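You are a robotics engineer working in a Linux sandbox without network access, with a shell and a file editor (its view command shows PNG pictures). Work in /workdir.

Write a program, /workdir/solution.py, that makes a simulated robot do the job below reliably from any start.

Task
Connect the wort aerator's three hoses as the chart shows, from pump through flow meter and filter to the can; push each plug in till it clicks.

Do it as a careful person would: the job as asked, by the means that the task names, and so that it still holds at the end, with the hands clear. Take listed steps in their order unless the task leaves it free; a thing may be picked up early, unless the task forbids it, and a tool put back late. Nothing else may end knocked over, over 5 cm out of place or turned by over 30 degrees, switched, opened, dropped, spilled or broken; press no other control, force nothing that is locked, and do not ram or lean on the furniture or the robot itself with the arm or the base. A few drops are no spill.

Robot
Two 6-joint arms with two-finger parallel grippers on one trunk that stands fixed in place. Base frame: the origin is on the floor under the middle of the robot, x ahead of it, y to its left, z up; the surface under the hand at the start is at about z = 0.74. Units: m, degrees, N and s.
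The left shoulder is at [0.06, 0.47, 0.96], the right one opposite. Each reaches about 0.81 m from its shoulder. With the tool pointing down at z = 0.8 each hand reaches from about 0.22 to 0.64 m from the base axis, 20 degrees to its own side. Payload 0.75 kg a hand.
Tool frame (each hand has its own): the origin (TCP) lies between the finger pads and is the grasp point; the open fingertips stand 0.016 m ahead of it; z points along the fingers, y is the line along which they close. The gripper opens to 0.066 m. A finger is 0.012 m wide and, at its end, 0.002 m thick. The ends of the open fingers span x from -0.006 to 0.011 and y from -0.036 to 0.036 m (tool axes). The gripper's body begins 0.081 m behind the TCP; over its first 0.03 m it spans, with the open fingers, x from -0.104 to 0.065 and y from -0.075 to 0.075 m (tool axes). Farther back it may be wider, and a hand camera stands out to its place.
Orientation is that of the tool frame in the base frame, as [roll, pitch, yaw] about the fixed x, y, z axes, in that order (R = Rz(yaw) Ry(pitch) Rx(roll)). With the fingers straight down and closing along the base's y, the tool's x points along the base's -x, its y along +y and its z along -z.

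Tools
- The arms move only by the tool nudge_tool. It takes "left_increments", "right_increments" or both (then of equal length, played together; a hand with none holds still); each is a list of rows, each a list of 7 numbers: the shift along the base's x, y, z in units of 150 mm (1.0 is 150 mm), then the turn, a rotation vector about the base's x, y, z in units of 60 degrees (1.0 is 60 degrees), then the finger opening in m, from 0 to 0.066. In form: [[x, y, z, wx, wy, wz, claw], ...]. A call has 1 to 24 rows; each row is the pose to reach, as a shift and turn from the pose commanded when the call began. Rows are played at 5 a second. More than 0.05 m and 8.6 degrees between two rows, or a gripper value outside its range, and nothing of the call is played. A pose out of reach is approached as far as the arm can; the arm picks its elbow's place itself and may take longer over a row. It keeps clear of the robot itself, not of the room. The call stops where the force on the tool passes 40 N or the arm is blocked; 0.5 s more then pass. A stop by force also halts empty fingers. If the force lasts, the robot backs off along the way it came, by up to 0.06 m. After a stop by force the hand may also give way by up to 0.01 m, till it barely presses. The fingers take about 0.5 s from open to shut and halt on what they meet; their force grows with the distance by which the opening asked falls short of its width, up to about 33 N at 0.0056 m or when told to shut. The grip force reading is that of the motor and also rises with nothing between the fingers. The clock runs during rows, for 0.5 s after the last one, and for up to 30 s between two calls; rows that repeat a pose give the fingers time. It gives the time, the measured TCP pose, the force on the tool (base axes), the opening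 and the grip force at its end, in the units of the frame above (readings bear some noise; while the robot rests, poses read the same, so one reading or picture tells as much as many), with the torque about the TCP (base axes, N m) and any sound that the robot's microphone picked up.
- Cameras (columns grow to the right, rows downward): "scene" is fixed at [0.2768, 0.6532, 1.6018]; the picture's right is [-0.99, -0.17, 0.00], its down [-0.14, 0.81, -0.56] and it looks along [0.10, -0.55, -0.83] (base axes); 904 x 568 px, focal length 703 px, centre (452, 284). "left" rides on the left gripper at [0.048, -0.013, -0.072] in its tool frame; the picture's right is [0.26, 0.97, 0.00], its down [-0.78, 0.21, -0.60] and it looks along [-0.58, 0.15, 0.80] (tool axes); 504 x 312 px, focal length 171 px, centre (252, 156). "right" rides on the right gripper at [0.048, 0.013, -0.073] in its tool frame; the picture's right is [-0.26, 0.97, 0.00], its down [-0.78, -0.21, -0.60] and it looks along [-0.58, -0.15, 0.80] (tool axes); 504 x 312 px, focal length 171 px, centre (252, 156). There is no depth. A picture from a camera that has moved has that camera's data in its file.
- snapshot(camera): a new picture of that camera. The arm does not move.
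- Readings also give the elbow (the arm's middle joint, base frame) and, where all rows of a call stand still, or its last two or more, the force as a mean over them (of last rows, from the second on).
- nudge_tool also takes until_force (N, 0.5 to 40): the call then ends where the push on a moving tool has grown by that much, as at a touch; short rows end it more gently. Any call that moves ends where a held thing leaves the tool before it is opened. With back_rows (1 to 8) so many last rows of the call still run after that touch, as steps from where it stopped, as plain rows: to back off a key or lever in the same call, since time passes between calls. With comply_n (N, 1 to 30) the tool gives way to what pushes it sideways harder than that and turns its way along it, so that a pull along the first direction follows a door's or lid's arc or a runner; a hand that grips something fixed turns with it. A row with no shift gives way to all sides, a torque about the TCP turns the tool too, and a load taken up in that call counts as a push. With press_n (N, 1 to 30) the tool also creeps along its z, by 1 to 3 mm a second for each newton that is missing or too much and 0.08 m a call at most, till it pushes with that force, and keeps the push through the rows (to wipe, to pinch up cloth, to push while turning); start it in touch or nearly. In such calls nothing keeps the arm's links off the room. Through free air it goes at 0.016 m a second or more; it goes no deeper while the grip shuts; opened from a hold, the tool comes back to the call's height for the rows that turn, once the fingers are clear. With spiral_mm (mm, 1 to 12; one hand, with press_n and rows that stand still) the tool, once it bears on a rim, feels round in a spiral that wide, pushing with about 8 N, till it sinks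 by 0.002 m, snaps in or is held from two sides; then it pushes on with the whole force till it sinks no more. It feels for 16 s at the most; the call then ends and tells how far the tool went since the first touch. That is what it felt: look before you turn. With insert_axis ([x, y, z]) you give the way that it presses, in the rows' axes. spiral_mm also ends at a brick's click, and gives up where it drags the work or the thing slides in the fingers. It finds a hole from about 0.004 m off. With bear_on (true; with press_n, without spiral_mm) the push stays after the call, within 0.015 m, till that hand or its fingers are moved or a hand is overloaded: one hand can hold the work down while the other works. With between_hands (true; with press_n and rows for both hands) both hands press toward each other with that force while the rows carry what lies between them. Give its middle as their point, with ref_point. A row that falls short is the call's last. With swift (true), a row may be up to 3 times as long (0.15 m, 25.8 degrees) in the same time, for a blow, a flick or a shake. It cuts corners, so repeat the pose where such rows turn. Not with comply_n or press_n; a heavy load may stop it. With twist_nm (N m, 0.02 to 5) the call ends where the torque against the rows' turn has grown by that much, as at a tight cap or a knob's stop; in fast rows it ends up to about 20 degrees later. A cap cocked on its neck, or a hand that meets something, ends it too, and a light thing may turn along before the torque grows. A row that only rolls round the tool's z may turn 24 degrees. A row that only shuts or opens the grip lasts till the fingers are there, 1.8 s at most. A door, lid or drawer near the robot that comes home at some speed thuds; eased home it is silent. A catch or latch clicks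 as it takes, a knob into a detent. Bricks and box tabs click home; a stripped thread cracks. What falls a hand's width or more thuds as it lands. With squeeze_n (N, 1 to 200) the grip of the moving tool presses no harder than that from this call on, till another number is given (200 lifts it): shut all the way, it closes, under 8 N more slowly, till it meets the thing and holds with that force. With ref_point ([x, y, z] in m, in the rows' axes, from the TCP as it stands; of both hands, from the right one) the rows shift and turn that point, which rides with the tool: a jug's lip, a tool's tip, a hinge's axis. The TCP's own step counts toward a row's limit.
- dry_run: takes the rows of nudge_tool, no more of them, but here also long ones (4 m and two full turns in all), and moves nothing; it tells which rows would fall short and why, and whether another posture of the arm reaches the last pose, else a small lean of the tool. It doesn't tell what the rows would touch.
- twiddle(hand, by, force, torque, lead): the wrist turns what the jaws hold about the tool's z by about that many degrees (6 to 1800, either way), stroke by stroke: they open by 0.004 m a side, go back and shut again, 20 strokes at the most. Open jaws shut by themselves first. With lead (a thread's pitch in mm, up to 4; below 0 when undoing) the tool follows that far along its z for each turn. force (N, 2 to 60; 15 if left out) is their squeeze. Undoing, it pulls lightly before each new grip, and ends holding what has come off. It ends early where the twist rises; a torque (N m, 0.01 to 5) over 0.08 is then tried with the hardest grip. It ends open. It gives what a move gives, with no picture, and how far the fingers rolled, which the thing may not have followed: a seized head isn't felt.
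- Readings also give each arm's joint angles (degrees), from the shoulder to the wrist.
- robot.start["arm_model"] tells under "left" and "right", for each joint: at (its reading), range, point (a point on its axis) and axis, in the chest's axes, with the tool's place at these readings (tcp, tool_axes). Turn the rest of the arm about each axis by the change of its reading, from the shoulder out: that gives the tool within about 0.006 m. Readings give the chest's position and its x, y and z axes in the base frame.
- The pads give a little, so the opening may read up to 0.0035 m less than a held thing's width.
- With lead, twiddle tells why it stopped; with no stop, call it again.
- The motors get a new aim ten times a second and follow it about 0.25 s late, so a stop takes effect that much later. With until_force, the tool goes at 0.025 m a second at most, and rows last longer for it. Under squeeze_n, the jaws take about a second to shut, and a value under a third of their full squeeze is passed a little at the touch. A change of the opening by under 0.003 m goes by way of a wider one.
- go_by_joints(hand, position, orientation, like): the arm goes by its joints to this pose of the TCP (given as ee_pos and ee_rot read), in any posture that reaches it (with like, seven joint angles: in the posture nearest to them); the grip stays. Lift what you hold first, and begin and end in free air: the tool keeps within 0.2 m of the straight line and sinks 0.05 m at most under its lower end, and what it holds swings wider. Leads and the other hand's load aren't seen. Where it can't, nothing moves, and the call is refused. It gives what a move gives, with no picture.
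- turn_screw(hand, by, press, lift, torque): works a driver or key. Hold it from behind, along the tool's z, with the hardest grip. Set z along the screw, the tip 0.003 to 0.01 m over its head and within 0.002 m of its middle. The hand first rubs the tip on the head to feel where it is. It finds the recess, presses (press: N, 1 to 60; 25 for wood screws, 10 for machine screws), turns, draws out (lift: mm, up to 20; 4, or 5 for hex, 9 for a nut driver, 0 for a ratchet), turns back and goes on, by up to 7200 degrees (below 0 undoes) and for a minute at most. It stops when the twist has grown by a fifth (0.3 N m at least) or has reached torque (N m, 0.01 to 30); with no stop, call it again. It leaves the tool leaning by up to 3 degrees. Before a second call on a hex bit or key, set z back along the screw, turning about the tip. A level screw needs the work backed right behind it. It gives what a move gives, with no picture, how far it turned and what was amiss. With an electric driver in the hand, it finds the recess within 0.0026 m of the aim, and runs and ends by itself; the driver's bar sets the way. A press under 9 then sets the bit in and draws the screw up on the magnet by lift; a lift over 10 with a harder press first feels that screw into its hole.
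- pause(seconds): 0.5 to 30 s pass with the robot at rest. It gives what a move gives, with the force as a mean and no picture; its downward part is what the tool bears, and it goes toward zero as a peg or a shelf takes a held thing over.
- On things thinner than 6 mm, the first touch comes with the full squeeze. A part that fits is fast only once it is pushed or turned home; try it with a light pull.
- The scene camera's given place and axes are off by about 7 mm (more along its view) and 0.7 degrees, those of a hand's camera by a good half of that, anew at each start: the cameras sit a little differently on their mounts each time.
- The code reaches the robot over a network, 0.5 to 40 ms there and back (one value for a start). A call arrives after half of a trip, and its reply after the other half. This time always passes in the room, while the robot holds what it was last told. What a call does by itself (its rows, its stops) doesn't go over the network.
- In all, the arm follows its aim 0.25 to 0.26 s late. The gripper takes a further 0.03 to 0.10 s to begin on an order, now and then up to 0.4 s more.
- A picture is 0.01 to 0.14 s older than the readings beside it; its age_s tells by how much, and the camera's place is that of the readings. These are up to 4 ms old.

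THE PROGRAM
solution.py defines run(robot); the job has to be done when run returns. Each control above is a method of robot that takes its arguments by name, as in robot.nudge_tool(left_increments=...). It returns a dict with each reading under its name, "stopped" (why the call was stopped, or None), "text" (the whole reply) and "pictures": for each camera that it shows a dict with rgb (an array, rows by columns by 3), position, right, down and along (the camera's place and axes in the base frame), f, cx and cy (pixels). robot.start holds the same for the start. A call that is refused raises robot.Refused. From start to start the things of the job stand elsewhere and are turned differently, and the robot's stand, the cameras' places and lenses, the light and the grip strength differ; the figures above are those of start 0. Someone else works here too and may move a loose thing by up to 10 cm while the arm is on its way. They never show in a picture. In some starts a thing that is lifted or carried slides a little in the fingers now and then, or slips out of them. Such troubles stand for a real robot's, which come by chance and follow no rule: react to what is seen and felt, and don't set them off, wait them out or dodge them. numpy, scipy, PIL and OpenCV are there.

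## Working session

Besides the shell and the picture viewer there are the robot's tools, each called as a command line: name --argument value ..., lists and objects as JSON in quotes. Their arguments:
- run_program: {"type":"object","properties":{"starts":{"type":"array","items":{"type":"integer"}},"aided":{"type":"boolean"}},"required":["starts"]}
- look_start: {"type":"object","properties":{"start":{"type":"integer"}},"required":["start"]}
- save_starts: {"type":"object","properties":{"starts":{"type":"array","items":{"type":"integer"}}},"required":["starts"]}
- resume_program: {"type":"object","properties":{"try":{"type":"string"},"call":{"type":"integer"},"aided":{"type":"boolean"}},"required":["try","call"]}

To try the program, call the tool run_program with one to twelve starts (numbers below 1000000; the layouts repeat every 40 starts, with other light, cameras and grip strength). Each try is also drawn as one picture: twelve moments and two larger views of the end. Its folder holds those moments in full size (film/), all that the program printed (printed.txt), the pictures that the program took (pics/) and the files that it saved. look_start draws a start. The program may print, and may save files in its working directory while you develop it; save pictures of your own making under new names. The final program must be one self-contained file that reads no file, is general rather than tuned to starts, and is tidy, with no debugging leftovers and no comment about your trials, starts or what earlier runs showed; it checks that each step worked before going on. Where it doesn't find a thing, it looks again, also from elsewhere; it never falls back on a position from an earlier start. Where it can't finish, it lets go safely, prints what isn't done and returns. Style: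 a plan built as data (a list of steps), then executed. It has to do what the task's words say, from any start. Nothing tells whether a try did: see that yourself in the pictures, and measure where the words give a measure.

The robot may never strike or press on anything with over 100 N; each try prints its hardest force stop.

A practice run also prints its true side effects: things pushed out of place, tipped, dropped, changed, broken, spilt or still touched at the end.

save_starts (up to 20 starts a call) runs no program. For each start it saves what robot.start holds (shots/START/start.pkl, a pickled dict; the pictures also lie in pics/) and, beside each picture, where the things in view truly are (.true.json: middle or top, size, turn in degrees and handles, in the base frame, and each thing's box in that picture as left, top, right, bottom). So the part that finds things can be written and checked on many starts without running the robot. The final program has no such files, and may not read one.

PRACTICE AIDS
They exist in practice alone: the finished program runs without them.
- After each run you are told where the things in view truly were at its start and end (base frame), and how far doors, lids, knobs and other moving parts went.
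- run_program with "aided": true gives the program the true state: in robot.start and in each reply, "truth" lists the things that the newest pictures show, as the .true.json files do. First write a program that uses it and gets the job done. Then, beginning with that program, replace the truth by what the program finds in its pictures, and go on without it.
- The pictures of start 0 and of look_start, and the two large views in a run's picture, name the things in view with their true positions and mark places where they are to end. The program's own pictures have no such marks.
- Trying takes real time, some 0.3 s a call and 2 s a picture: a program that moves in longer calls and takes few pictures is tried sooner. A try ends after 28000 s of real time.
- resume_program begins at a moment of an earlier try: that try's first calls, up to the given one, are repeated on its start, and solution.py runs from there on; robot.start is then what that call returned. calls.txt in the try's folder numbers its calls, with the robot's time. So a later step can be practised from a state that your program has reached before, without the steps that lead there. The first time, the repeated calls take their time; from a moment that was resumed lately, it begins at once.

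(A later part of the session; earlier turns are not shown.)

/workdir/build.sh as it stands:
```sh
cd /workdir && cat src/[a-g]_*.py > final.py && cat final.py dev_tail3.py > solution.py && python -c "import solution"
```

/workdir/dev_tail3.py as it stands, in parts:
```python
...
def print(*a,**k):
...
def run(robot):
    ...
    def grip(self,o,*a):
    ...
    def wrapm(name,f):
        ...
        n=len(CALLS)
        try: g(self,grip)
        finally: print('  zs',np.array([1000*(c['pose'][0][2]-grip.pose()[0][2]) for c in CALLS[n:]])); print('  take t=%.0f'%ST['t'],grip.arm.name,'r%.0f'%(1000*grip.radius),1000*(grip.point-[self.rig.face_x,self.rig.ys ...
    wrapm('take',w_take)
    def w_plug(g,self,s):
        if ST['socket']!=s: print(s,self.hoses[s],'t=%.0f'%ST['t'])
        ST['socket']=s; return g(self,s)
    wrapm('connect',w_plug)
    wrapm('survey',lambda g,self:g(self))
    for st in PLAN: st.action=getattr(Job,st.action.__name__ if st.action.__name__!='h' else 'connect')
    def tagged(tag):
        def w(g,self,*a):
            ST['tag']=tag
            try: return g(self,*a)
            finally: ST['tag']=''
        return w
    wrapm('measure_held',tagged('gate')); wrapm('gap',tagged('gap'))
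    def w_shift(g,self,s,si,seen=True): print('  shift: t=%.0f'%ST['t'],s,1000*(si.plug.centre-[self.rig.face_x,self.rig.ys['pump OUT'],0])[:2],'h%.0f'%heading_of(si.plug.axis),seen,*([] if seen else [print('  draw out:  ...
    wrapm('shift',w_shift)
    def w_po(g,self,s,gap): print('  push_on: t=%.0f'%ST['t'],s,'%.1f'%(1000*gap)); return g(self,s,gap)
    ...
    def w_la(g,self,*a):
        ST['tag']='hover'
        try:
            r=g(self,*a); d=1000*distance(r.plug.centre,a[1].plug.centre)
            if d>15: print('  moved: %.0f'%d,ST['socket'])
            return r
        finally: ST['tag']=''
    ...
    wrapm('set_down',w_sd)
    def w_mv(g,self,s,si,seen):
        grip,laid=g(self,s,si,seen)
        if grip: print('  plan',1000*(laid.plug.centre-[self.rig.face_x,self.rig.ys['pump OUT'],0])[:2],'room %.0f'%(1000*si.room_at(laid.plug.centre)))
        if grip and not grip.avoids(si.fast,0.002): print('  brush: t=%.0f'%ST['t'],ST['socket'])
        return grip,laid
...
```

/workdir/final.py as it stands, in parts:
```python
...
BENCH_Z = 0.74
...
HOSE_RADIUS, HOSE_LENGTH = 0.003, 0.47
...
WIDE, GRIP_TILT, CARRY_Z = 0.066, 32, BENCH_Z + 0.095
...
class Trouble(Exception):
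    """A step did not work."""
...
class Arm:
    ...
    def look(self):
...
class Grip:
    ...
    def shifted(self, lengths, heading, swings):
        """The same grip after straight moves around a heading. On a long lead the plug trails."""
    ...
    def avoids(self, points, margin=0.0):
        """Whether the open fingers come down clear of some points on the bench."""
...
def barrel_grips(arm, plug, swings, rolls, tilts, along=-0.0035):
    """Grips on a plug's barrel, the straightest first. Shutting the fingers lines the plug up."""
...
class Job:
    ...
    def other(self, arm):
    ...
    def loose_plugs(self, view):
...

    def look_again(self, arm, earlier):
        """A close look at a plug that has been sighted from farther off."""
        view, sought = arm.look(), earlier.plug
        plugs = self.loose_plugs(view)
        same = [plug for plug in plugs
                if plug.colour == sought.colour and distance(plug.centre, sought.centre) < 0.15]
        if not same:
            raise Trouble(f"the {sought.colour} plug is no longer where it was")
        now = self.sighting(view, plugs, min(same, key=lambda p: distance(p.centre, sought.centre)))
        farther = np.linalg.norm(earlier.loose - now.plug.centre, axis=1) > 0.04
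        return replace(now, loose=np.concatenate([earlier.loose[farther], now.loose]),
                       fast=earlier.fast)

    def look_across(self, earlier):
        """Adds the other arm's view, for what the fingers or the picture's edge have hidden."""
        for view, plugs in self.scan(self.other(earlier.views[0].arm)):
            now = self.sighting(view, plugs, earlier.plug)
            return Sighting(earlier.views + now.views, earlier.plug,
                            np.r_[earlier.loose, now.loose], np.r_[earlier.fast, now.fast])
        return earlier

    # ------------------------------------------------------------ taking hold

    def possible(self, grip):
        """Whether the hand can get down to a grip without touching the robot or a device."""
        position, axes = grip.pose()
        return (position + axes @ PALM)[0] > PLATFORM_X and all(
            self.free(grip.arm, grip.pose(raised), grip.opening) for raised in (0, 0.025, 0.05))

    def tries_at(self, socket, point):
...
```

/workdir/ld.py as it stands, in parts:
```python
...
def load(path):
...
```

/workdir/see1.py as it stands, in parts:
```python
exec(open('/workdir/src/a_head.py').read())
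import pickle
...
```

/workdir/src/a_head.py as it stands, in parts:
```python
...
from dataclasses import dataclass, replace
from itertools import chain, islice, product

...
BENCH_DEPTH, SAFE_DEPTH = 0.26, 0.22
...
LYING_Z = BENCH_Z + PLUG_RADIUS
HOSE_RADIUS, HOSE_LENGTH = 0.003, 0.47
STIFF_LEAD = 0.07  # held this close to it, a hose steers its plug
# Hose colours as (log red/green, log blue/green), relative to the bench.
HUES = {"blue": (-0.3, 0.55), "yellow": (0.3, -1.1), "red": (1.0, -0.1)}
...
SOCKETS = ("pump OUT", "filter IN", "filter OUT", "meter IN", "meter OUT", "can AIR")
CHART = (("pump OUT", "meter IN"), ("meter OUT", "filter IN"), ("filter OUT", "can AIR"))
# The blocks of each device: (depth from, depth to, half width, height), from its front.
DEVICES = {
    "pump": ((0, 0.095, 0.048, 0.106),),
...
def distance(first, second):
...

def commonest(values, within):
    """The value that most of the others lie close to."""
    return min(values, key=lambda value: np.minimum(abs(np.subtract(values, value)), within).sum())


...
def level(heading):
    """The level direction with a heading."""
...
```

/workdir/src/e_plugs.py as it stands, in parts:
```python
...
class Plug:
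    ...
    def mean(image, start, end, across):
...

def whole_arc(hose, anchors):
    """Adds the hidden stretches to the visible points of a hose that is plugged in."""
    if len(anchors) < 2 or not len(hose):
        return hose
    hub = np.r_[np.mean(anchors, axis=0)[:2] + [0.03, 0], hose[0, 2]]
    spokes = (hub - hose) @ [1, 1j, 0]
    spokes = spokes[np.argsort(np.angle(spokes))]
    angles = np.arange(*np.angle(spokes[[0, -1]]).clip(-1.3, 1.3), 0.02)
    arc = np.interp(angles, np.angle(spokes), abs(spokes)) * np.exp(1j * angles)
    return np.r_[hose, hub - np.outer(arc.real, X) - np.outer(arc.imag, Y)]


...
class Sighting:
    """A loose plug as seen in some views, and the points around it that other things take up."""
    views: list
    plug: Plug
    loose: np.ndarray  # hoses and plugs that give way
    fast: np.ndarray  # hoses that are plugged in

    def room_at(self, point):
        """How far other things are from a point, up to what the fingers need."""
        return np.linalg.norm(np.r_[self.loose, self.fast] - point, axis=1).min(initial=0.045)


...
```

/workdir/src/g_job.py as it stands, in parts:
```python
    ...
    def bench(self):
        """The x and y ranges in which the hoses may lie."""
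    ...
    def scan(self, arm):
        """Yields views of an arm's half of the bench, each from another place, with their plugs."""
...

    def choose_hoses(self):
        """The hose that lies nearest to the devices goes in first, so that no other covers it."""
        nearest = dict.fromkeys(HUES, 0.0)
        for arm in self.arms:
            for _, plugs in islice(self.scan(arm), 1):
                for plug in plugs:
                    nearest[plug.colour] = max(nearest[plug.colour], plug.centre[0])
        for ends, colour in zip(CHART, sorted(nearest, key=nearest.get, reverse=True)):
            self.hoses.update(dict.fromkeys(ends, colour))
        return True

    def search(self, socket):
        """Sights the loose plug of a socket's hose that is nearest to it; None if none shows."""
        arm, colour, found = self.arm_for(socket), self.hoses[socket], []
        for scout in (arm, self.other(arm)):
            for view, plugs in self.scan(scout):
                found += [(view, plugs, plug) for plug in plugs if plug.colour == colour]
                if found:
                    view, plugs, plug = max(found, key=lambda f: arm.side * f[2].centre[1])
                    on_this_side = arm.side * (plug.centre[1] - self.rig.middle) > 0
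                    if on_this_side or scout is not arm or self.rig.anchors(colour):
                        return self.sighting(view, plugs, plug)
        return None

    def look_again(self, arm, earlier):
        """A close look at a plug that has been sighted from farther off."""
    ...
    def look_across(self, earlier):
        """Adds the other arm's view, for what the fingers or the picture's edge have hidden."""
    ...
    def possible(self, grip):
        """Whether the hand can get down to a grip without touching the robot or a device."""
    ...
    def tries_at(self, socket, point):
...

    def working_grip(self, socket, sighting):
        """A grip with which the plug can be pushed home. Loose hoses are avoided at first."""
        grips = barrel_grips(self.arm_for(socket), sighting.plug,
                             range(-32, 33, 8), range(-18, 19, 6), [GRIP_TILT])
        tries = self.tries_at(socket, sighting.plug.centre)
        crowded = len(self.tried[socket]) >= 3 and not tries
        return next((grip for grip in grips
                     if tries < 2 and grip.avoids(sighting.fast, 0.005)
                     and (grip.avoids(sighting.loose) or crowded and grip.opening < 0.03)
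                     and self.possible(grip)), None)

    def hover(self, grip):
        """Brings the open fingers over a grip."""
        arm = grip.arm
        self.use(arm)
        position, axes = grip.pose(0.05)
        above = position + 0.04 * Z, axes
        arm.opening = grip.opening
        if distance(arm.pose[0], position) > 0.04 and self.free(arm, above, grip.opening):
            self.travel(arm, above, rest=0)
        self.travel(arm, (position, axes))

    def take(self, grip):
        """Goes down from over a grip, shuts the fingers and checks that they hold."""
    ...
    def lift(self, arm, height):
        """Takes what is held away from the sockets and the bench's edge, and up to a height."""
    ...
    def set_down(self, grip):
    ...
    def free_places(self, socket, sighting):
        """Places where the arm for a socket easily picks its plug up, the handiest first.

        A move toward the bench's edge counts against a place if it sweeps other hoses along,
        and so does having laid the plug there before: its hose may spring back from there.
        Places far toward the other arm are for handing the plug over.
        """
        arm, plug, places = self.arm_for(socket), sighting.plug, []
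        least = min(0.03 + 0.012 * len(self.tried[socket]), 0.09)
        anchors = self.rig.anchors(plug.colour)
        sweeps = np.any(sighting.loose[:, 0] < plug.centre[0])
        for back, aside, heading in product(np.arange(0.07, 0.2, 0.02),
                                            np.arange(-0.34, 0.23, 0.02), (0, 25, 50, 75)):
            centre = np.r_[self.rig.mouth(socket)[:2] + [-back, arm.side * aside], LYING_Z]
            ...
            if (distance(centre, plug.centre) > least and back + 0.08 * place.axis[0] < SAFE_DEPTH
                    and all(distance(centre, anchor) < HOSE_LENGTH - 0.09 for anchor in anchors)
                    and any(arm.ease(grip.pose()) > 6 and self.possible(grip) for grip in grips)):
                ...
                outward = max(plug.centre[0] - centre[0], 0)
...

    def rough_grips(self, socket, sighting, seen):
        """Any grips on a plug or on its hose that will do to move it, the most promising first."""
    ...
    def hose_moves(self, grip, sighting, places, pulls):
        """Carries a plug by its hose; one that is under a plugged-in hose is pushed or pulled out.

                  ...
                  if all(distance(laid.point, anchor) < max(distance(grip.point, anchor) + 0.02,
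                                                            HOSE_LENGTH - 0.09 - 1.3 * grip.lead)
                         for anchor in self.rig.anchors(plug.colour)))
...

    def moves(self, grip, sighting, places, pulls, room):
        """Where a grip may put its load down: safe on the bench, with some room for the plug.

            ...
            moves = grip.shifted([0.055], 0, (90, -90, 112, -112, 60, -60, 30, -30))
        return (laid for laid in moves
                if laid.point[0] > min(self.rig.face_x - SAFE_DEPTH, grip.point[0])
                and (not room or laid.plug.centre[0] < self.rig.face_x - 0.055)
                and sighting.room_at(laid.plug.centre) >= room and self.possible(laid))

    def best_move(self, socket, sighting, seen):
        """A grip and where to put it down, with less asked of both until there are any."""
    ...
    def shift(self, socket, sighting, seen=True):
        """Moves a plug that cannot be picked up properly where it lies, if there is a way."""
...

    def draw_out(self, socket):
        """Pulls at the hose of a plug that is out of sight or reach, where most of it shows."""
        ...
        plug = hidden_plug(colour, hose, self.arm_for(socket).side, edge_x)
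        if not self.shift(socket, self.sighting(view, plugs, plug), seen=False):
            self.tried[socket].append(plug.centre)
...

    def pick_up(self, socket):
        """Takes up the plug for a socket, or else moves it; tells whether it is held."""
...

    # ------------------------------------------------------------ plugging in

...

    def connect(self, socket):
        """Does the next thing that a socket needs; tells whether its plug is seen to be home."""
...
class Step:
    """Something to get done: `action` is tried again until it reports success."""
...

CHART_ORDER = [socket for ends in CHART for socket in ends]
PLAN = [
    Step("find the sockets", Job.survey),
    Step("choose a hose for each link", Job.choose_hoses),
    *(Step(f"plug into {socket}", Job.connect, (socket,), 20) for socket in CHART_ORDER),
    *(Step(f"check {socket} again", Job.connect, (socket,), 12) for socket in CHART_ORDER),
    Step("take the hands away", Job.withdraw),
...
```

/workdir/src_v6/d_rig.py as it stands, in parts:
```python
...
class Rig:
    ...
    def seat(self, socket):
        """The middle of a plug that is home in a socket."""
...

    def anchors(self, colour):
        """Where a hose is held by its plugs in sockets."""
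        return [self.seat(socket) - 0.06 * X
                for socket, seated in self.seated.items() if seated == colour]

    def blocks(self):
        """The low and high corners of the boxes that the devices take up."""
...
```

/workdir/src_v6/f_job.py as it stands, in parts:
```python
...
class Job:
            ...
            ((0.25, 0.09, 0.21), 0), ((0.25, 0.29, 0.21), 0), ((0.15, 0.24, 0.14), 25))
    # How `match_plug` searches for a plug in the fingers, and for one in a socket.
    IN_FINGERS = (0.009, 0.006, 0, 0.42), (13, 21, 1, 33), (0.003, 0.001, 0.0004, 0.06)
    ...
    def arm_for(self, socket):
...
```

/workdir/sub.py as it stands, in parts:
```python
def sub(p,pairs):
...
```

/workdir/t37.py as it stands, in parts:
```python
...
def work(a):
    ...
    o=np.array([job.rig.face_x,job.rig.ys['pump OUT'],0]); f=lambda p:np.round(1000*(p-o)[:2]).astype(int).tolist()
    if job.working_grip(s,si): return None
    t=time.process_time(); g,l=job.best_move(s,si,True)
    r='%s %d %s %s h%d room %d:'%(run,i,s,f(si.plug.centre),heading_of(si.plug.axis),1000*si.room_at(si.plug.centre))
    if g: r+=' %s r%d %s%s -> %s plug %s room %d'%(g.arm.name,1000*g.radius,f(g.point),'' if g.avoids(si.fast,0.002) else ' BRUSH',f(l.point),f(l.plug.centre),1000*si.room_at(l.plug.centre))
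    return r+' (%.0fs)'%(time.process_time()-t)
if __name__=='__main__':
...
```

```bash
cd /workdir && cat > t39.py <<'EOF'
import pickle,numpy as np,itertools
D=pickle.load(open('first_plugs.pkl','rb'))
def arc(y0,y1):
    t=np.linspace(0,np.pi,60); c=abs(y1-y0); s=0.43*np.sqrt(0.47**2-c*c)
    return np.c_[-0.03-s*np.sin(t),(y0+y1)/2+c/2*np.cos(t)]
A=[arc(0,-0.33),arc(-0.145,-0.4)]
for k,pl in D.items():
    P={}
    for arm,c,p,h in pl:
        if all(np.linalg.norm(p-q)>0.03 for q in P.get(c,[])): P.setdefault(c,[]).append(p)
    old=sorted(P,key=lambda c:-max(p[0] for p in P[c]))
    def cost(o):
        cov=sum(np.clip((0.045-np.linalg.norm(A[j]-p,axis=1).min())/0.03,0,1) for i,c in enumerate(o) for p in P[c] for j in range(i))
        near=sum(i*np.clip((p[0]+0.06)/0.03,0,1)*(-0.45<p[1]<0.08) for i,c in enumerate(o) for p in P[c])
        return round(cov,1),round(near,1)
    best=min(itertools.permutations(old),key=lambda o:sum(cost(o)))
    print(k,''.join(c[0] for c in old),cost(old),''.join(c[0] for c in best),cost(best),' '.join(c[0]+str([tuple(int(v) for v in np.round(1000*p)) for p in sorted(P[c],key=lambda p:-p[1])]).replace(' ','') for c in old))
EOF
python t39.py | sed 's/np.float64//g'
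```

```text
0 byr ((0.0), (0.0)) byr ((0.0), (0.0)) b[(-110,7),(-40,-512)] y[(-136,82),(-133,-443)] r[(-204,30),(-232,-491)]
1 ryb ((0.2), (0.1)) ryb ((0.2), (0.1)) r[(-133,-105),(-32,-613)] y[(-176,71),(-56,-377)] b[(-69,-108),(-150,-602)]
2 yrb ((0.1), (0.0)) ryb ((0.0), (0.0)) y[(-119,42),(-59,-480)] r[(-156,-11),(-125,-532)] b[(-208,32),(-246,-489)]
3 bry ((0.6), (0.3)) bry ((0.6), (0.3)) b[(-3,-101),(-94,-610)] r[(-51,27),(-43,-483)] y[(-226,62),(-250,-459)]
4 ybr ((0.0), (0.0)) ybr ((0.0), (0.0)) y[(-120,106),(-44,-409)] b[(-80,-83),(-205,-570)] r[(-273,23),(-135,-481)]
5 rby ((0.0), (0.0)) rby ((0.0), (0.0)) r[(-56,110),(-82,-416)] b[(-243,-47),(-122,-551)] y[(-175,77),(-198,-442)]
6 bry ((1.3), (0.0)) byr ((0.6), (0.0)) b[(-3,28),(24,-495)] r[(-103,8),(-34,-513)] y[(-114,126),(-139,-399)]
7 bry ((0.0), (1.0)) bry ((0.0), (1.0)) b[(-108,-9),(-14,-522)] r[(-14,-105),(-39,-620)] y[(-135,95),(-181,-427)]
8 rby ((1.0), (0.0)) rby ((1.0), (0.0)) r[(-30,-2),(-36,-528)] b[(-119,-50),(-110,-572)] y[(-188,56),(-214,-466)]
9 rby ((0.0), (0.0)) rby ((0.0), (0.0)) r[(-72,12),(-51,-514)] b[(-83,-80),(-157,-581)] y[(-129,132),(-204,-382)]
10 rby ((0.1), (0.4)) rby ((0.1), (0.4)) r[(2,75),(-51,-448)] b[(-48,-43),(-141,-555)] y[(-219,-31),(-223,-552)]
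11 ryb ((0.0), (0.2)) ryb ((0.0), (0.2)) r[(-33,-41),(-160,-547)] y[(-145,126),(-53,-388)] b[(-105,-106),(-102,-597)]
12 ybr ((0.0), (0.0)) ybr ((0.0), (0.0)) y[(-130,57),(-63,-462)] b[(-84,-106),(-78,-621)] r[(-216,111),(-171,-412)]
13 rby ((0.0), (0.0)) rby ((0.0), (0.0)) r[(-120,40),(-1,-469)] b[(-169,38),(-185,-482)] y[(-215,132),(-248,-387)]
14 bry ((1.0), (0.0)) rby ((0.0), (0.0)) b[(-66,-131),(26,-643)] r[(-119,-48),(-121,-570)] y[(-222,30),(-213,-491)]
15 rby ((0.0), (0.0)) rby ((0.0), (0.0)) r[(-7,-44),(-20,-565)] b[(-74,-76),(-92,-597)] y[(-143,107),(-230,-408)]
16 bry ((0.0), (0.1)) bry ((0.0), (0.1)) b[(-8,-33),(-26,-556)] r[(-56,60),(-62,-465)] y[(-132,67),(-217,-447)]
17 bry ((0.0), (0.0)) bry ((0.0), (0.0)) b[(-64,69),(-48,-454)] r[(-173,87),(-176,-437)] y[(-247,110),(-224,-411)]
18 rby ((1.0), (0.0)) rby ((1.0), (0.0)) r[(-27,72),(-51,-452)] b[(-74,-6),(-116,-528)] y[(-231,11),(-208,-511)]
19 ybr ((1.0), (0.0)) byr ((0.0), (0.0)) y[(-171,119),(-82,-392)] b[(-116,-28),(-147,-547)] r[(-128,21),(-223,-466)]
20 rby ((0.0), (0.0)) rby ((0.0), (0.0)) r[(-145,70),(-36,-444)] b[(-161,-8),(-83,-526)] y[(-192,82),(-175,-443)]
21 byr ((0.0), (0.0)) byr ((0.0), (0.0)) b[(-58,-83),(-182,-587)] y[(-124,97),(-81,-427)] r[(-251,2),(-211,-519)]
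22 rby ((0.0), (0.0)) rby ((0.0), (0.0)) r[(-29,13),(-28,-512)] b[(-155,49),(-91,-472)] y[(-195,76),(-225,-444)]
23 rby ((0.0), (0.0)) rby ((0.0), (0.0)) r[(-21,63),(-42,-461)] b[(-185,-11),(-218,-528)] y[(-226,120),(-249,-402)]
24 ryb ((0.0), (0.0)) ryb ((0.0), (0.0)) r[(-40,-100),(-19,-619)] y[(-82,79),(-198,-434)] b[(-207,9),(-96,-481)]
25 rby ((0.0), (0.0)) rby ((0.0), (0.0)) r[(-48,32),(-58,-491)] b[(-94,54),(-91,-469)] y[(-233,-48),(-183,-566)]
26 rby ((0.2), (0.9)) bry ((0.0), (0.0)) r[(-129,19),(-29,-494)] b[(-33,39),(-116,-467)] y[(-243,-5),(-253,-527)]
27 ryb ((0.0), (0.0)) ryb ((0.0), (0.0)) r[(-52,-89),(-52,-611)] y[(-93,60),(-201,-452)] b[(-163,-9),(-246,-525)]
28 byr ((1.0), (2.1)) byr ((1.0), (2.1)) b[(-63,-36),(-28,-406),(-7,-554)] y[(-117,115),(-30,-400)] r[(-44,6),(-38,-485)]
29 ybr ((1.1), (0.0)) byr ((0.4), (0.0)) y[(-136,52),(-71,-467)] b[(-73,-36),(-110,-550)] r[(-155,-27),(-177,-548)]
30 bry ((0.0), (0.0)) bry ((0.0), (0.0)) b[(-61,-74),(-101,-594)] r[(-117,40),(-124,-486)] y[(-143,104),(-216,-414)]
31 rby ((1.0), (0.0)) ryb ((0.0), (0.0)) r[(-91,32),(5,-483)] b[(-157,27),(-39,-482)] y[(-124,148),(-125,-377)]
32 bry ((0.0), (0.8)) bry ((0.0), (0.8)) b[(-24,25),(5,-497)] r[(-35,-95),(-155,-603)] y[(-239,18),(-220,-503)]
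33 bry ((0.6), (0.0)) ryb ((0.2), (0.0)) b[(-85,-56),(-24,-575)] r[(-66,30),(-68,-492)] y[(-134,90),(-85,-431)]
34 ryb ((0.0), (0.0)) ryb ((0.0), (0.0)) r[(-52,-9),(-129,-526)] y[(-57,131),(-140,-388)] b[(-240,8),(-206,-513)]
35 byr ((1.0), (0.0)) byr ((1.0), (0.0)) b[(-43,3),(24,-517)] y[(-162,119),(-61,-397)] r[(-91,-4),(-190,-502)]
36 rby ((0.2), (0.0)) rby ((0.2), (0.0)) r[(-121,5),(-34,-506)] b[(-88,-59),(-90,-569)] y[(-204,33),(-199,-489)]
```

```bash
cd /workdir && cat > t40.py <<'EOF'
import glob,pickle,numpy as np
np.set_printoptions(precision=1,suppress=True,linewidth=170)
R=[]
for p in sorted(glob.glob('runs/05[34]*/log.pkl')+glob.glob('runs/049*/log.pkl')):
    C=pickle.load(open(p,'rb'))['calls']
    for i in range(2,len(C)-3):
        c=C[i]
        if c['load'] and c['o']==0 and C[i-1]['o']>0.0215 and c['pose'][0][2]<0.79 and c['pose'][0][2]-c['load'][0][2]<0.008:
            R.append([C[i-1]['F'][2],c['F'][2],C[i+1]['F'][2],C[i+2]['F'][2],1000*(C[i-1]['pose'][0][2]-c['load'][0][2]),1000*c['w'],np.degrees(c['read'][2]),any(k['stopped'] for k in C[i:i+4])])
R=np.array(R,float); print(len(R)); print(np.percentile(R,[5,25,50,75,90,97],axis=0)); print(R[np.argsort(-R[:,0])[:16]]); print(R[R[:,-1]>0])
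EOF
python t40.py
```

```text
285
[[  1.    0.8  -1.   -0.5  -0.    4.6  29.5   0. ]
 [  2.6   2.3   0.6   0.6   0.9  15.   60.4   0. ]
 [  4.5   3.9   1.8   1.8   1.5  15.3  84.5   0. ]
 [  6.5   6.6   3.5   3.7   2.1  15.4  98.8   0. ]
 [  9.    9.    6.1   6.1   2.8  15.9 111.7   0. ]
 [ 11.4  11.5   9.1   9.3   3.6  19.7 120.9   0. ]]
[[ 16.7  15.6  17.    1.5   0.7  26.8 120.8   1. ]
 [ 15.3   8.4   3.    2.    4.6   0.7 120.9   0. ]
 [ 13.4   2.9   9.3  10.7   2.4  18.2 128.5   0. ]
 [ 12.1   9.8  -0.8  -0.4   1.6  15.5 120.5   0. ]
 [ 12.    5.2   1.7   2.8   3.8  15.6 107.4   0. ]
 [ 11.8   4.2  -0.5   0.6   2.7  15.3 126.5   0. ]
 [ 11.7  10.6   9.7   9.    3.5  19.7  72.1   0. ]
 [ 11.5  11.7   7.5  -0.3   0.4  19.2  99.6   0. ]
 [ 11.5   8.8   7.7   9.9   0.9  15.3  95.9   0. ]
 [ 11.4  11.1   2.2   0.7   1.8  15.5 118.7   0. ]
 [ 11.3  11.7  10.4  10.6   0.6  17.7  96.9   0. ]
 [ 10.9  10.3   7.6   9.5   1.5  15.5 111.5   0. ]
 [ 10.8  10.9  12.2   9.4   1.6  25.5 122.8   0. ]
 [ 10.8   9.7   0.4   0.8  -0.7  18.4 120.7   0. ]
 [ 10.4  10.6  -4.1  -3.7   1.1  14.7  96.8   0. ]
 [ 10.3  10.5   8.3   9.7   1.4  15.9  96.7   0. ]]
[[ 16.7  15.6  17.    1.5   0.7  26.8 120.8   1. ]
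 [  7.3  12.1   8.6  20.6   0.   20.1 134.5   1. ]
 [  8.6  20.6   1.8  -6.4  -0.4  22.1 134.5   1. ]]
```

```bash
cd /workdir && cat > ed.py <<'EOF'
from sub import sub
sub('src/a_head.py',[("HOSE_RADIUS, HOSE_LENGTH = 0.003, 0.47\n","HOSE_RADIUS, HOSE_LENGTH = 0.003, 0.52  # the length is from plug to plug\n"),
("from itertools import chain, islice, product","from itertools import chain, islice, permutations, product"),
('''def commonest(''','''def least_distance(points, point):
    return np.linalg.norm(points - point, axis=1).min(initial=1)


def commonest(''')])
sub('src/d_rig.py',[(('    def anchors(','    def blocks'),'''    def anchors(self, colour):
        """Where a hose is held by its plugs in sockets."""
        return [self.seat(socket) for socket, seated in self.seated.items() if seated == colour]

''')])
sub('src/e_plugs.py',[
('''def whole_arc(''','''def expected_arc(start, end):
    """Where a hose comes to lie with its plugs at two points: bowed out toward the robot."""
    bow = 0.4 * np.sqrt(max(HOSE_LENGTH ** 2 - distance(start, end) ** 2, 0))
    angles = np.linspace(0, np.pi, 60)[:, None]
    arc = (start + end) / 2 + (start - end) / 2 * np.cos(angles) - bow * np.sin(angles) * X
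    return arc * [1, 1, 0] + LYING_Z * Z


def whole_arc('''),
("np.mean(anchors, axis=0)[:2] + [0.03, 0]","np.mean(anchors, axis=0)[:2] - [0.03, 0]"),
('''    fast: np.ndarray  # hoses that are plugged in
''','''    fast: np.ndarray  # hoses that are plugged in
    coming: tuple = ()  # where hoses are going to lie
'''),
('''        return np.linalg.norm(np.r_[self.loose, self.fast] - point, axis=1).min(initial=0.045)
''','''        return min(least_distance(np.vstack([self.loose, self.fast, *self.coming]), point), 0.045)
''')])
sub('src/g_job.py',[
(('    def choose_hoses','    def search'),'''    def arcs_before(self, socket):
        """Where the hoses lie that the chart has ahead of the one for a socket."""
        return [expected_arc(*map(self.rig.seat, link))
                for link in CHART[:CHART_ORDER.index(socket) // 2]]

    def choose_hoses(self):
        """Gives the hoses to the links so that few plugs get hemmed in by those that go first."""
        plugs = [plug for arm in self.arms for _, plugs in islice(self.scan(arm), 1) for plug in plugs
                 if arm.side * (plug.centre[1] - self.rig.middle) > 0]

        def hindrance(plug, socket):
            back = self.rig.face_x - plug.centre[0]
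            return sum(np.interp(least_distance(arc, plug.centre), (0.015, 0.045), (1, 0))
                       + np.interp(back, (0.03, 0.06, 0.3), (0.8, 0.3, 0))
                       for arc in self.arcs_before(socket))

        def cost(colours):
            return sum(hindrance(plug, CHART[colours.index(plug.colour)][0]) for plug in plugs)

        for link, colour in zip(CHART, min(permutations(HUES), key=cost)):
            self.hoses.update(dict.fromkeys(link, colour))
        return True

'''),
("distance(centre, anchor) < HOSE_LENGTH - 0.09 for","distance(centre, anchor) < HOSE_LENGTH - 0.13 for"),
("HOSE_LENGTH - 0.09 - 1.3 * grip.lead","HOSE_LENGTH - 0.12 - 1.3 * grip.lead"),
(('        return (laid for laid in moves\n','    def best_move'),'''        return (laid for laid in moves
                if laid.point[0] > min(self.rig.face_x - SAFE_DEPTH, grip.point[0])
                and (not room or self.well_placed(laid.plug, sighting, room)) and self.possible(laid))

'''),
('''    def moves(self''','''    def well_placed(self, plug, sighting, room):
        """Whether a plug would have room round it, and the slack of its hose stay on the bench."""
        bows = [expected_arc(anchor, plug.centre) for anchor in self.rig.anchors(plug.colour)]
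        return (plug.centre[0] < self.rig.face_x - 0.055 and sighting.room_at(plug.centre) >= room
                and all(bow[:, 0].min() > self.rig.face_x - SAFE_DEPTH - 0.015 for bow in bows))

    def moves(self'''),
('''    def connect(self''','''    def make_way(self, link):
        """Moves the plugs of later hoses from where a link's hose will lie; tells if none is."""
        arc = expected_arc(*map(self.rig.seat, link))
        for socket in sorted(CHART_ORDER[CHART_ORDER.index(link[1]) + 1:], key=self.rig.ys.get):
            sighting = len(self.tried[socket]) < 2 and self.search(socket)
            if sighting and least_distance(arc, sighting.plug.centre) < 0.028:
                sighting = replace(self.look_across(sighting), coming=self.arcs_before(socket))
                if self.shift(socket, sighting):
                    return False
        return True

    def connect(self'''),
('CHART_ORDER = [socket for ends in CHART for socket in ends]\n',''),
('''    *(Step(f"plug into {socket}", Job.connect, (socket,), 20) for socket in CHART_ORDER),
''','''    *(step for link in CHART for step in (
        Step("make way for the hose from {} to {}".format(*link), Job.make_way, (link,), 10),
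        Step(f"plug into {link[0]}", Job.connect, (link[0],), 20),
        Step(f"plug into {link[1]}", Job.connect, (link[1],), 20))),
''')])
sub('src/a_head.py',[('''("filter OUT", "can AIR"))
''','''("filter OUT", "can AIR"))
CHART_ORDER = [socket for link in CHART for socket in link]
''')])
sub('dev_tail3.py',[("    wrapm('survey',","""    def w_mw(g,self,link):
        ST['socket']=''; r=g(self,link)
        if not r: builtins.print('  made way',link[0])
        return r
    wrapm('make_way',w_mw)
    wrapm('survey',"""),
("    for st in PLAN: st.action=getattr(Job,st.action.__name__ if st.action.__name__!='h' else 'connect')","    for st in PLAN: st.action=getattr(Job,st.action.__name__)")])
EOF
python ed.py && cat > t41.py <<'EOF'
from ld import *
D=pickle.load(open('first_plugs.pkl','rb'))
L,job=load('runs/054_start83/log.pkl'); o=np.array([job.rig.face_x,job.rig.ys['pump OUT'],0])
for k,pl in D.items():
    job.scan=lambda arm:iter([(None,[Plug(c,o+np.r_[p,LYING_Z],level(h)) for a,c,p,h in pl if a==arm.name])])
    job.choose_hoses(); order=[job.hoses[l[0]] for l in CHART]
    P={}
    for arm,c,p,h in pl: P.setdefault(c,[]).append(p)
    old=sorted(P,key=lambda c:-max(p[0] for p in P[c]))
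    con={(c[0],j,tuple(np.round(100*p).astype(int).tolist()),int(1000*least_distance(A,o+np.r_[p,LYING_Z]))) for i,c in enumerate(order) for p in P[c] for j,A in enumerate(job.arcs_before(CHART[i][0])) if least_distance(A,o+np.r_[p,LYING_Z])<0.04}
    if con or old!=order: print(k,''.join(c[0] for c in old),''.join(c[0] for c in order),con)
EOF
python t41.py;export OMP_NUM_THREADS=1 OPENBLAS_NUM_THREADS=1; python t37.py 054_start166 | head -8
```

```text
1 ryb rby {('y', 1, (-6, -38), 17)}
3 bry rby set()
4 ybr bry {('y', 1, (-4, -41), 12)}
6 bry bry {('y', 1, (-14, -40), 32), ('y', 1, (-14, -39), 29), ('r', 0, (-10, 1), 33)}
8 rby rby {('b', 0, (-12, -5), 4)}
10 rby rby {('b', 0, (-5, -4), 36), ('b', 0, (-5, -4), 32)}
11 ryb rby {('y', 1, (-5, -39), 7)}
12 ybr byr set()
14 bry rby set()
18 rby bry set()
19 ybr byr set()
21 byr ybr set()
26 rby bry set()
28 byr bry {('y', 1, (-3, -40), 3), ('r', 0, (-4, 1), 18), ('r', 0, (-4, 1), 9)}
29 ybr byr {('r', 0, (-15, -3), 39)}
31 rby ryb set()
33 bry byr {('r', 0, (-7, 3), 39)}
35 byr byr {('r', 0, (-9, 0), 17)}
36 rby rby {('b', 0, (-9, -6), 27), ('b', 0, (-9, -6), 30)}
054_start166 14 pump OUT [-4, 28] h92 room 45: left r8 [-4, 24] -> [-71, 77] plug [-70, 80] room 42 (12s)
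054_start166 15 pump OUT [-2, 31] h89 room 45: left r8 [-2, 27] -> [-71, 197] plug [-70, 200] room 45 (11s)
054_start166 21 meter IN [7, -402] h-66 room 45: right r3 [-8, -365] -> [-146, -332] plug [-110, -350] room 22 (11s)
054_start166 22 meter IN [6, -404] h-68 room 45: right r3 [-8, -367] -> [-106, -352] plug [-70, -370] room 4 (12s)
054_start166 23 meter IN [-123, -371] h-61 room 11: right r3 [-176, -287] -> [-210, -336] plug [-110, -330] room 19 (23s)
054_start166 24 meter IN [-121, -377] h-54 room 12: right r3 [-144, -344] -> [-213, -304] plug [-190, -337] room 2 (23s)
054_start166 25 meter IN [-196, -332] h-79 room 4: left r3 [-214, -275] -> [-187, -331] plug [-130, -350] room 41 (16s)
054_start166 26 meter IN [-190, -336] h-62 room 9: left r8 [-192, -333] -> [-113, -370] plug [-110, -370] room 20 (15s)
```

```bash
cd /workdir && cat > ed.py <<'EOF'
from sub import sub
sub('src/g_job.py',[
(('        plugs = [plug for arm in self.arms','        def cost(colours)'),'''        plugs = [plug for arm in self.arms for _, seen in islice(self.scan(arm), 1) for plug in seen
                 if arm.side * (plug.centre[1] - self.rig.middle) > 0]

        def hindrance(plug, socket):
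            back = self.rig.face_x - plug.centre[0]
            gaps = [least_distance(arc, plug.centre) for arc in self.arcs_before(socket)]
            return sum(np.interp(gap, (0.015, 0.045), (1, 0)) + 0.7 * (back < 0.05 and gap < 0.12)
                       - 0.5 * back for gap in gaps)

'''),
(('    def working_grip','    def hover'),'''    def working_grip(self, socket, sighting, crowded):
        """A grip with which the plug can be pushed home; once only if loose things crowd it."""
        grips = barrel_grips(self.arm_for(socket), sighting.plug,
                             range(-32, 33, 8), range(-18, 19, 6), [GRIP_TILT])
        tries = self.tries_at(socket, sighting.plug.centre)
        return next((grip for grip in grips
                     if tries < 2 and grip.avoids(sighting.fast, 0.005)
                     and (grip.avoids(sighting.loose) or crowded and not tries and grip.opening < 0.03)
                     and self.possible(grip)), None)

'''),
(('    def well_placed','    def draw_out'),'''    def well_placed(self, laid, sighting, room):
        """Whether a plug would have room round it, and the slack of its hose stay on the bench."""
        plug, limit = laid.plug, self.rig.face_x - SAFE_DEPTH
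        return (plug.centre[0] < self.rig.face_x - 0.055 and sighting.room_at(plug.centre) >= room
                and laid.point[0] - 0.07 * plug.axis[0] > limit
                and all(expected_arc(anchor, plug.centre)[:, 0].min() > limit - 0.015
                        for anchor in self.rig.anchors(plug.colour)))

    def moves(self, grip, sighting, places, pulls, room):
        """Where a grip may put its load down: well placed with some room, if that is asked.

        Fingers that may have a plugged-in hose between them go only a little way aside.
        """
        if grip.radius == HOSE_RADIUS:
            moves = self.hose_moves(grip, sighting, places, pulls)
        elif grip.avoids(sighting.fast, 0.002):
            moves = map(grip.at, places)
        else:
            moves = grip.shifted([0.055], 0, (90, -90, 112, -112, 60, -60, 30, -30))
        return (laid for laid in moves
                if laid.point[0] > min(self.rig.face_x - SAFE_DEPTH, grip.point[0])
                and (not room or self.well_placed(laid, sighting, room)) and self.possible(laid))

    def best_move(self, socket, sighting, demands, seen):
        """A grip and where to put it down, under the first of some demands that can be met."""
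        grips = self.rough_grips(socket, sighting, seen)
        places = self.free_places(socket, sighting) if seen else []
        pulls = [0.08, 0.12] if seen else [0.24, 0.2, 0.16, 0.12, 0.08]
        for best_grips, best_places, room in demands:
            for grip in grips[:best_grips]:
                for laid in self.moves(grip, sighting, places[:best_places], pulls, room):
                    return grip, laid
        return None, None

    def shift(self, socket, sighting, demands, seen=True):
        """Moves a plug that cannot be picked up properly where it lies, if there is a way."""
        grip, laid = self.best_move(socket, sighting, demands, seen)
        if grip:
            self.tried[socket].append(grip.point)
            self.hover(grip)
            self.take(grip)
            self.lift(grip.arm, BENCH_Z + 0.06)
            self.set_down(laid)
            self.laid[socket].append(laid.plug.centre)
        return bool(grip)

'''),
("self.shift(socket, self.sighting(view, plugs, plug), seen=False)","self.shift(socket, self.sighting(view, plugs, plug), self.POOR_MOVES, seen=False)"),
(('    def pick_up','    # ------------------------------------------------------------ plugging'),'''    def take_up(self, socket, sighting, crowded):
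        """Lifts a plug in a working grip, after a close look; tells whether there was one."""
        grip = self.working_grip(socket, sighting, crowded)
        for _ in range(3):
            if not grip:
                break
            try:
                self.hover(grip)
                sighting = self.look_again(grip.arm, sighting)
            except Trouble:
                self.tried[socket].append(grip.point)
                raise
            planned, grip = grip, self.working_grip(socket, sighting, crowded)
            if grip and distance(grip.point, planned.point) < 0.02:
                self.tried[socket].append(grip.point)
                self.take(grip)
                self.lift(grip.arm, CARRY_Z)
                return True, sighting
        return False, sighting

    def pick_up(self, socket):
        """Takes up the plug for a socket, or else moves it; tells whether it is held."""
        sighting = self.search(socket)
        if sighting:
            held, sighting = self.take_up(socket, sighting, len(self.tried[socket]) >= 3)
            if held:
                return True
            sighting = self.look_across(sighting)
            if self.shift(socket, sighting, self.GOOD_MOVES):
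                return False
            held, sighting = self.take_up(socket, sighting, True)
            if held or self.shift(socket, sighting, self.POOR_MOVES):
                return held
        self.draw_out(socket)
        return False

'''),
("                if self.shift(socket, sighting):\n","                if self.shift(socket, sighting, self.GOOD_MOVES):\n"),
])
sub('src/f_job.py',[('''    # How `match_plug`''','''    # What is asked of a move: among how many of the best grips and places, and the room after it.
    GOOD_MOVES = (30, 12, 0.028), (30, None, 0.028), (30, None, 0.02), (None, None, 0.028)
    POOR_MOVES = (None, None, 0.012), (None, None, 0)
    # How `match_plug`''')])
sub('dev_tail3.py',[("def w_shift(g,self,s,si,seen=True): print('  shift: t=%.0f'%ST['t'],s,","def w_shift(g,self,s,si,dem,seen=True): print('  shift%s: t=%.0f'%('' if dem is Job.GOOD_MOVES else ' poor',ST['t']),s,"),("return g(self,s,si,seen)\n    wrapm('shift'","return g(self,s,si,dem,seen)\n    wrapm('shift'"),
("def w_mv(g,self,s,si,seen):\n        grip,laid=g(self,s,si,seen)","def w_mv(g,self,s,si,*a):\n        grip,laid=g(self,s,si,*a)")])
sub('t37.py',[("if job.working_grip(s,si): return None","if job.working_grip(s,si,False): return None"),("g,l=job.best_move(s,si,True)","g,l=job.best_move(s,si,job.GOOD_MOVES,True); poor=not g\n    if poor: g,l=job.best_move(s,si,job.POOR_MOVES,True)"),("    return r+' (","    if poor: r+=' POOR crowded=%s'%bool(job.working_grip(s,si,True))\n    return r+' (")])
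EOF
python ed.py && python t41.py;export OMP_NUM_THREADS=1 OPENBLAS_NUM_THREADS=1; python t37.py 054_start166 | head -8
```

```text
1 ryb rby {('y', 1, (-6, -38), 17)}
3 bry bry {('r', 0, (-5, 3), 34), ('r', 0, (-5, 3), 31)}
6 bry bry {('y', 1, (-14, -39), 29), ('r', 0, (-10, 1), 33), ('y', 1, (-14, -40), 32)}
8 rby rby {('b', 0, (-12, -5), 4)}
10 rby bry set()
12 ybr byr set()
14 bry rby set()
18 rby bry set()
19 ybr byr set()
21 byr ybr set()
26 rby bry set()
28 byr rby {('b', 0, (-6, -4), 24), ('b', 0, (-6, -3), 22), ('y', 1, (-3, -40), 3)}
29 ybr byr {('r', 0, (-15, -3), 39)}
31 rby ryb set()
33 bry byr {('r', 0, (-7, 3), 39)}
35 byr byr {('r', 0, (-9, 0), 17)}
36 rby bry set()
054_start166 14 pump OUT [-4, 28] h92 room 45: left r8 [-4, 24] -> [-71, 77] plug [-70, 80] room 42 (8s)
054_start166 15 pump OUT [-2, 31] h89 room 45: left r8 [-2, 27] -> [-71, 197] plug [-70, 200] room 45 (8s)
054_start166 21 meter IN [7, -402] h-66 room 45: right r3 [-8, -365] -> [-146, -332] plug [-110, -350] room 22 (8s)
054_start166 22 meter IN [6, -404] h-68 room 45: right r3 [-8, -367] -> [-130, -369] plug [-90, -370] room 15 POOR crowded=False (16s)
054_start166 23 meter IN [-123, -371] h-61 room 11: right r8 [-125, -368] -> [-113, -330] plug [-110, -330] room 19 POOR crowded=True (34s)
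054_start166 24 meter IN [-121, -377] h-54 room 12: right r3 [-144, -344] -> [-150, -329] plug [-110, -330] room 19 POOR crowded=True (31s)
054_start166 25 meter IN [-196, -332] h-79 room 4: left r8 [-197, -328] -> [-133, -348] plug [-130, -350] room 41 (14s)
054_start166 26 meter IN [-190, -336] h-62 room 9: left r8 [-192, -333] -> [-113, -370] plug [-110, -370] room 20 (13s)
```

```bash
cd /workdir && cat > ed.py <<'EOF'
from sub import sub
sub('src/g_job.py',[
(('    def look_again','    # ------------------------------------------------------------ taking'),'''    def look_again(self, arm, sighting):
        """Brings a sighting up to date with a close look."""
        view, sought = arm.look(), sighting.plug
        plugs = self.loose_plugs(view)
        same = [plug for plug in plugs
                if plug.colour == sought.colour and distance(plug.centre, sought.centre) < 0.15]
        if not same:
            raise Trouble(f"the {sought.colour} plug is no longer where it was")
        now = self.sighting(view, plugs, min(same, key=lambda p: distance(p.centre, sought.centre)))
        farther = np.linalg.norm(sighting.loose - now.plug.centre, axis=1) > 0.04
        sighting.views, sighting.plug = now.views, now.plug
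        sighting.loose = np.r_[sighting.loose[farther], now.loose]

    def look_across(self, sighting):
        """Adds the other arm's view, for what the fingers or the picture's edge have hidden."""
        for view, plugs in islice(self.scan(self.other(sighting.views[0].arm)), 1):
            now = self.sighting(view, plugs, sighting.plug)
            sighting.views.append(view)
            sighting.loose = np.r_[sighting.loose, now.loose]
            sighting.fast = np.r_[sighting.fast, now.fast]

'''),
("                sighting = self.look_again(grip.arm, sighting)","                self.look_again(grip.arm, sighting)"),
("                return True, sighting\n        return False, sighting","                return True\n        return False"),
(('        if sighting:\n            held','        self.draw_out(socket)'),'''        if sighting:
            if self.take_up(socket, sighting, crowded=len(self.tried[socket]) >= 3):
                return True
            self.look_across(sighting)
            if self.shift(socket, sighting, self.GOOD_MOVES):
                return False
            if self.take_up(socket, sighting, crowded=True):
                return True
            if self.shift(socket, sighting, self.POOR_MOVES):
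                return False
'''),
(('    def make_way','    def connect'),'''    def make_way(self, link):
        """Moves a later hose's plug from where another hose will lie; tells if none lies so."""
        for socket in sorted(CHART_ORDER[CHART_ORDER.index(link[1]) + 1:], key=self.rig.ys.get):
            coming = self.arcs_before(socket)[CHART.index(link):]
            sighting = len(self.tried[socket]) < 2 and self.search(socket)
            if sighting and least_distance(np.vstack(coming), sighting.plug.centre) < 0.028:
                sighting.coming = coming
                self.look_across(sighting)
                if self.shift(socket, sighting, self.GOOD_MOVES):
                    return False
        return True

'''),
('''        grips = barrel_grips(self.arm_for(socket), sighting.plug,
                             range(-32, 33, 8), range(-18, 19, 6), [GRIP_TILT])
        tries = self.tries_at(socket, sighting.plug.centre)
        return next((grip for grip in grips
                     if tries < 2 and grip.avoids(sighting.fast, 0.005)
                     and (grip.avoids(sighting.loose) or crowded and not tries and grip.opening < 0.03)
                     and self.possible(grip)), None)
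''','''        grips = barrel_grips(self.arm_for(socket), sighting.plug,
                             range(-32, 33, 8), range(-18, 19, 6), [GRIP_TILT])
        tries = self.tries_at(socket, sighting.plug.centre)
        crowded = crowded and not tries
        return next((grip for grip in grips
                     if tries < 2 and grip.avoids(sighting.fast, 0.005)
                     and (grip.avoids(sighting.loose) or crowded and grip.opening < 0.03)
                     and self.possible(grip)), None)
''')])
sub('dev_tail3.py',[("r=g(self,*a); d=1000*distance(r.plug.centre,a[1].plug.centre)","c=a[1].plug.centre; r=g(self,*a); d=1000*distance(c,a[1].plug.centre)")])
EOF
python ed.py && sh build.sh && awk 'length>100' final.py
```

```text
(no output)
```

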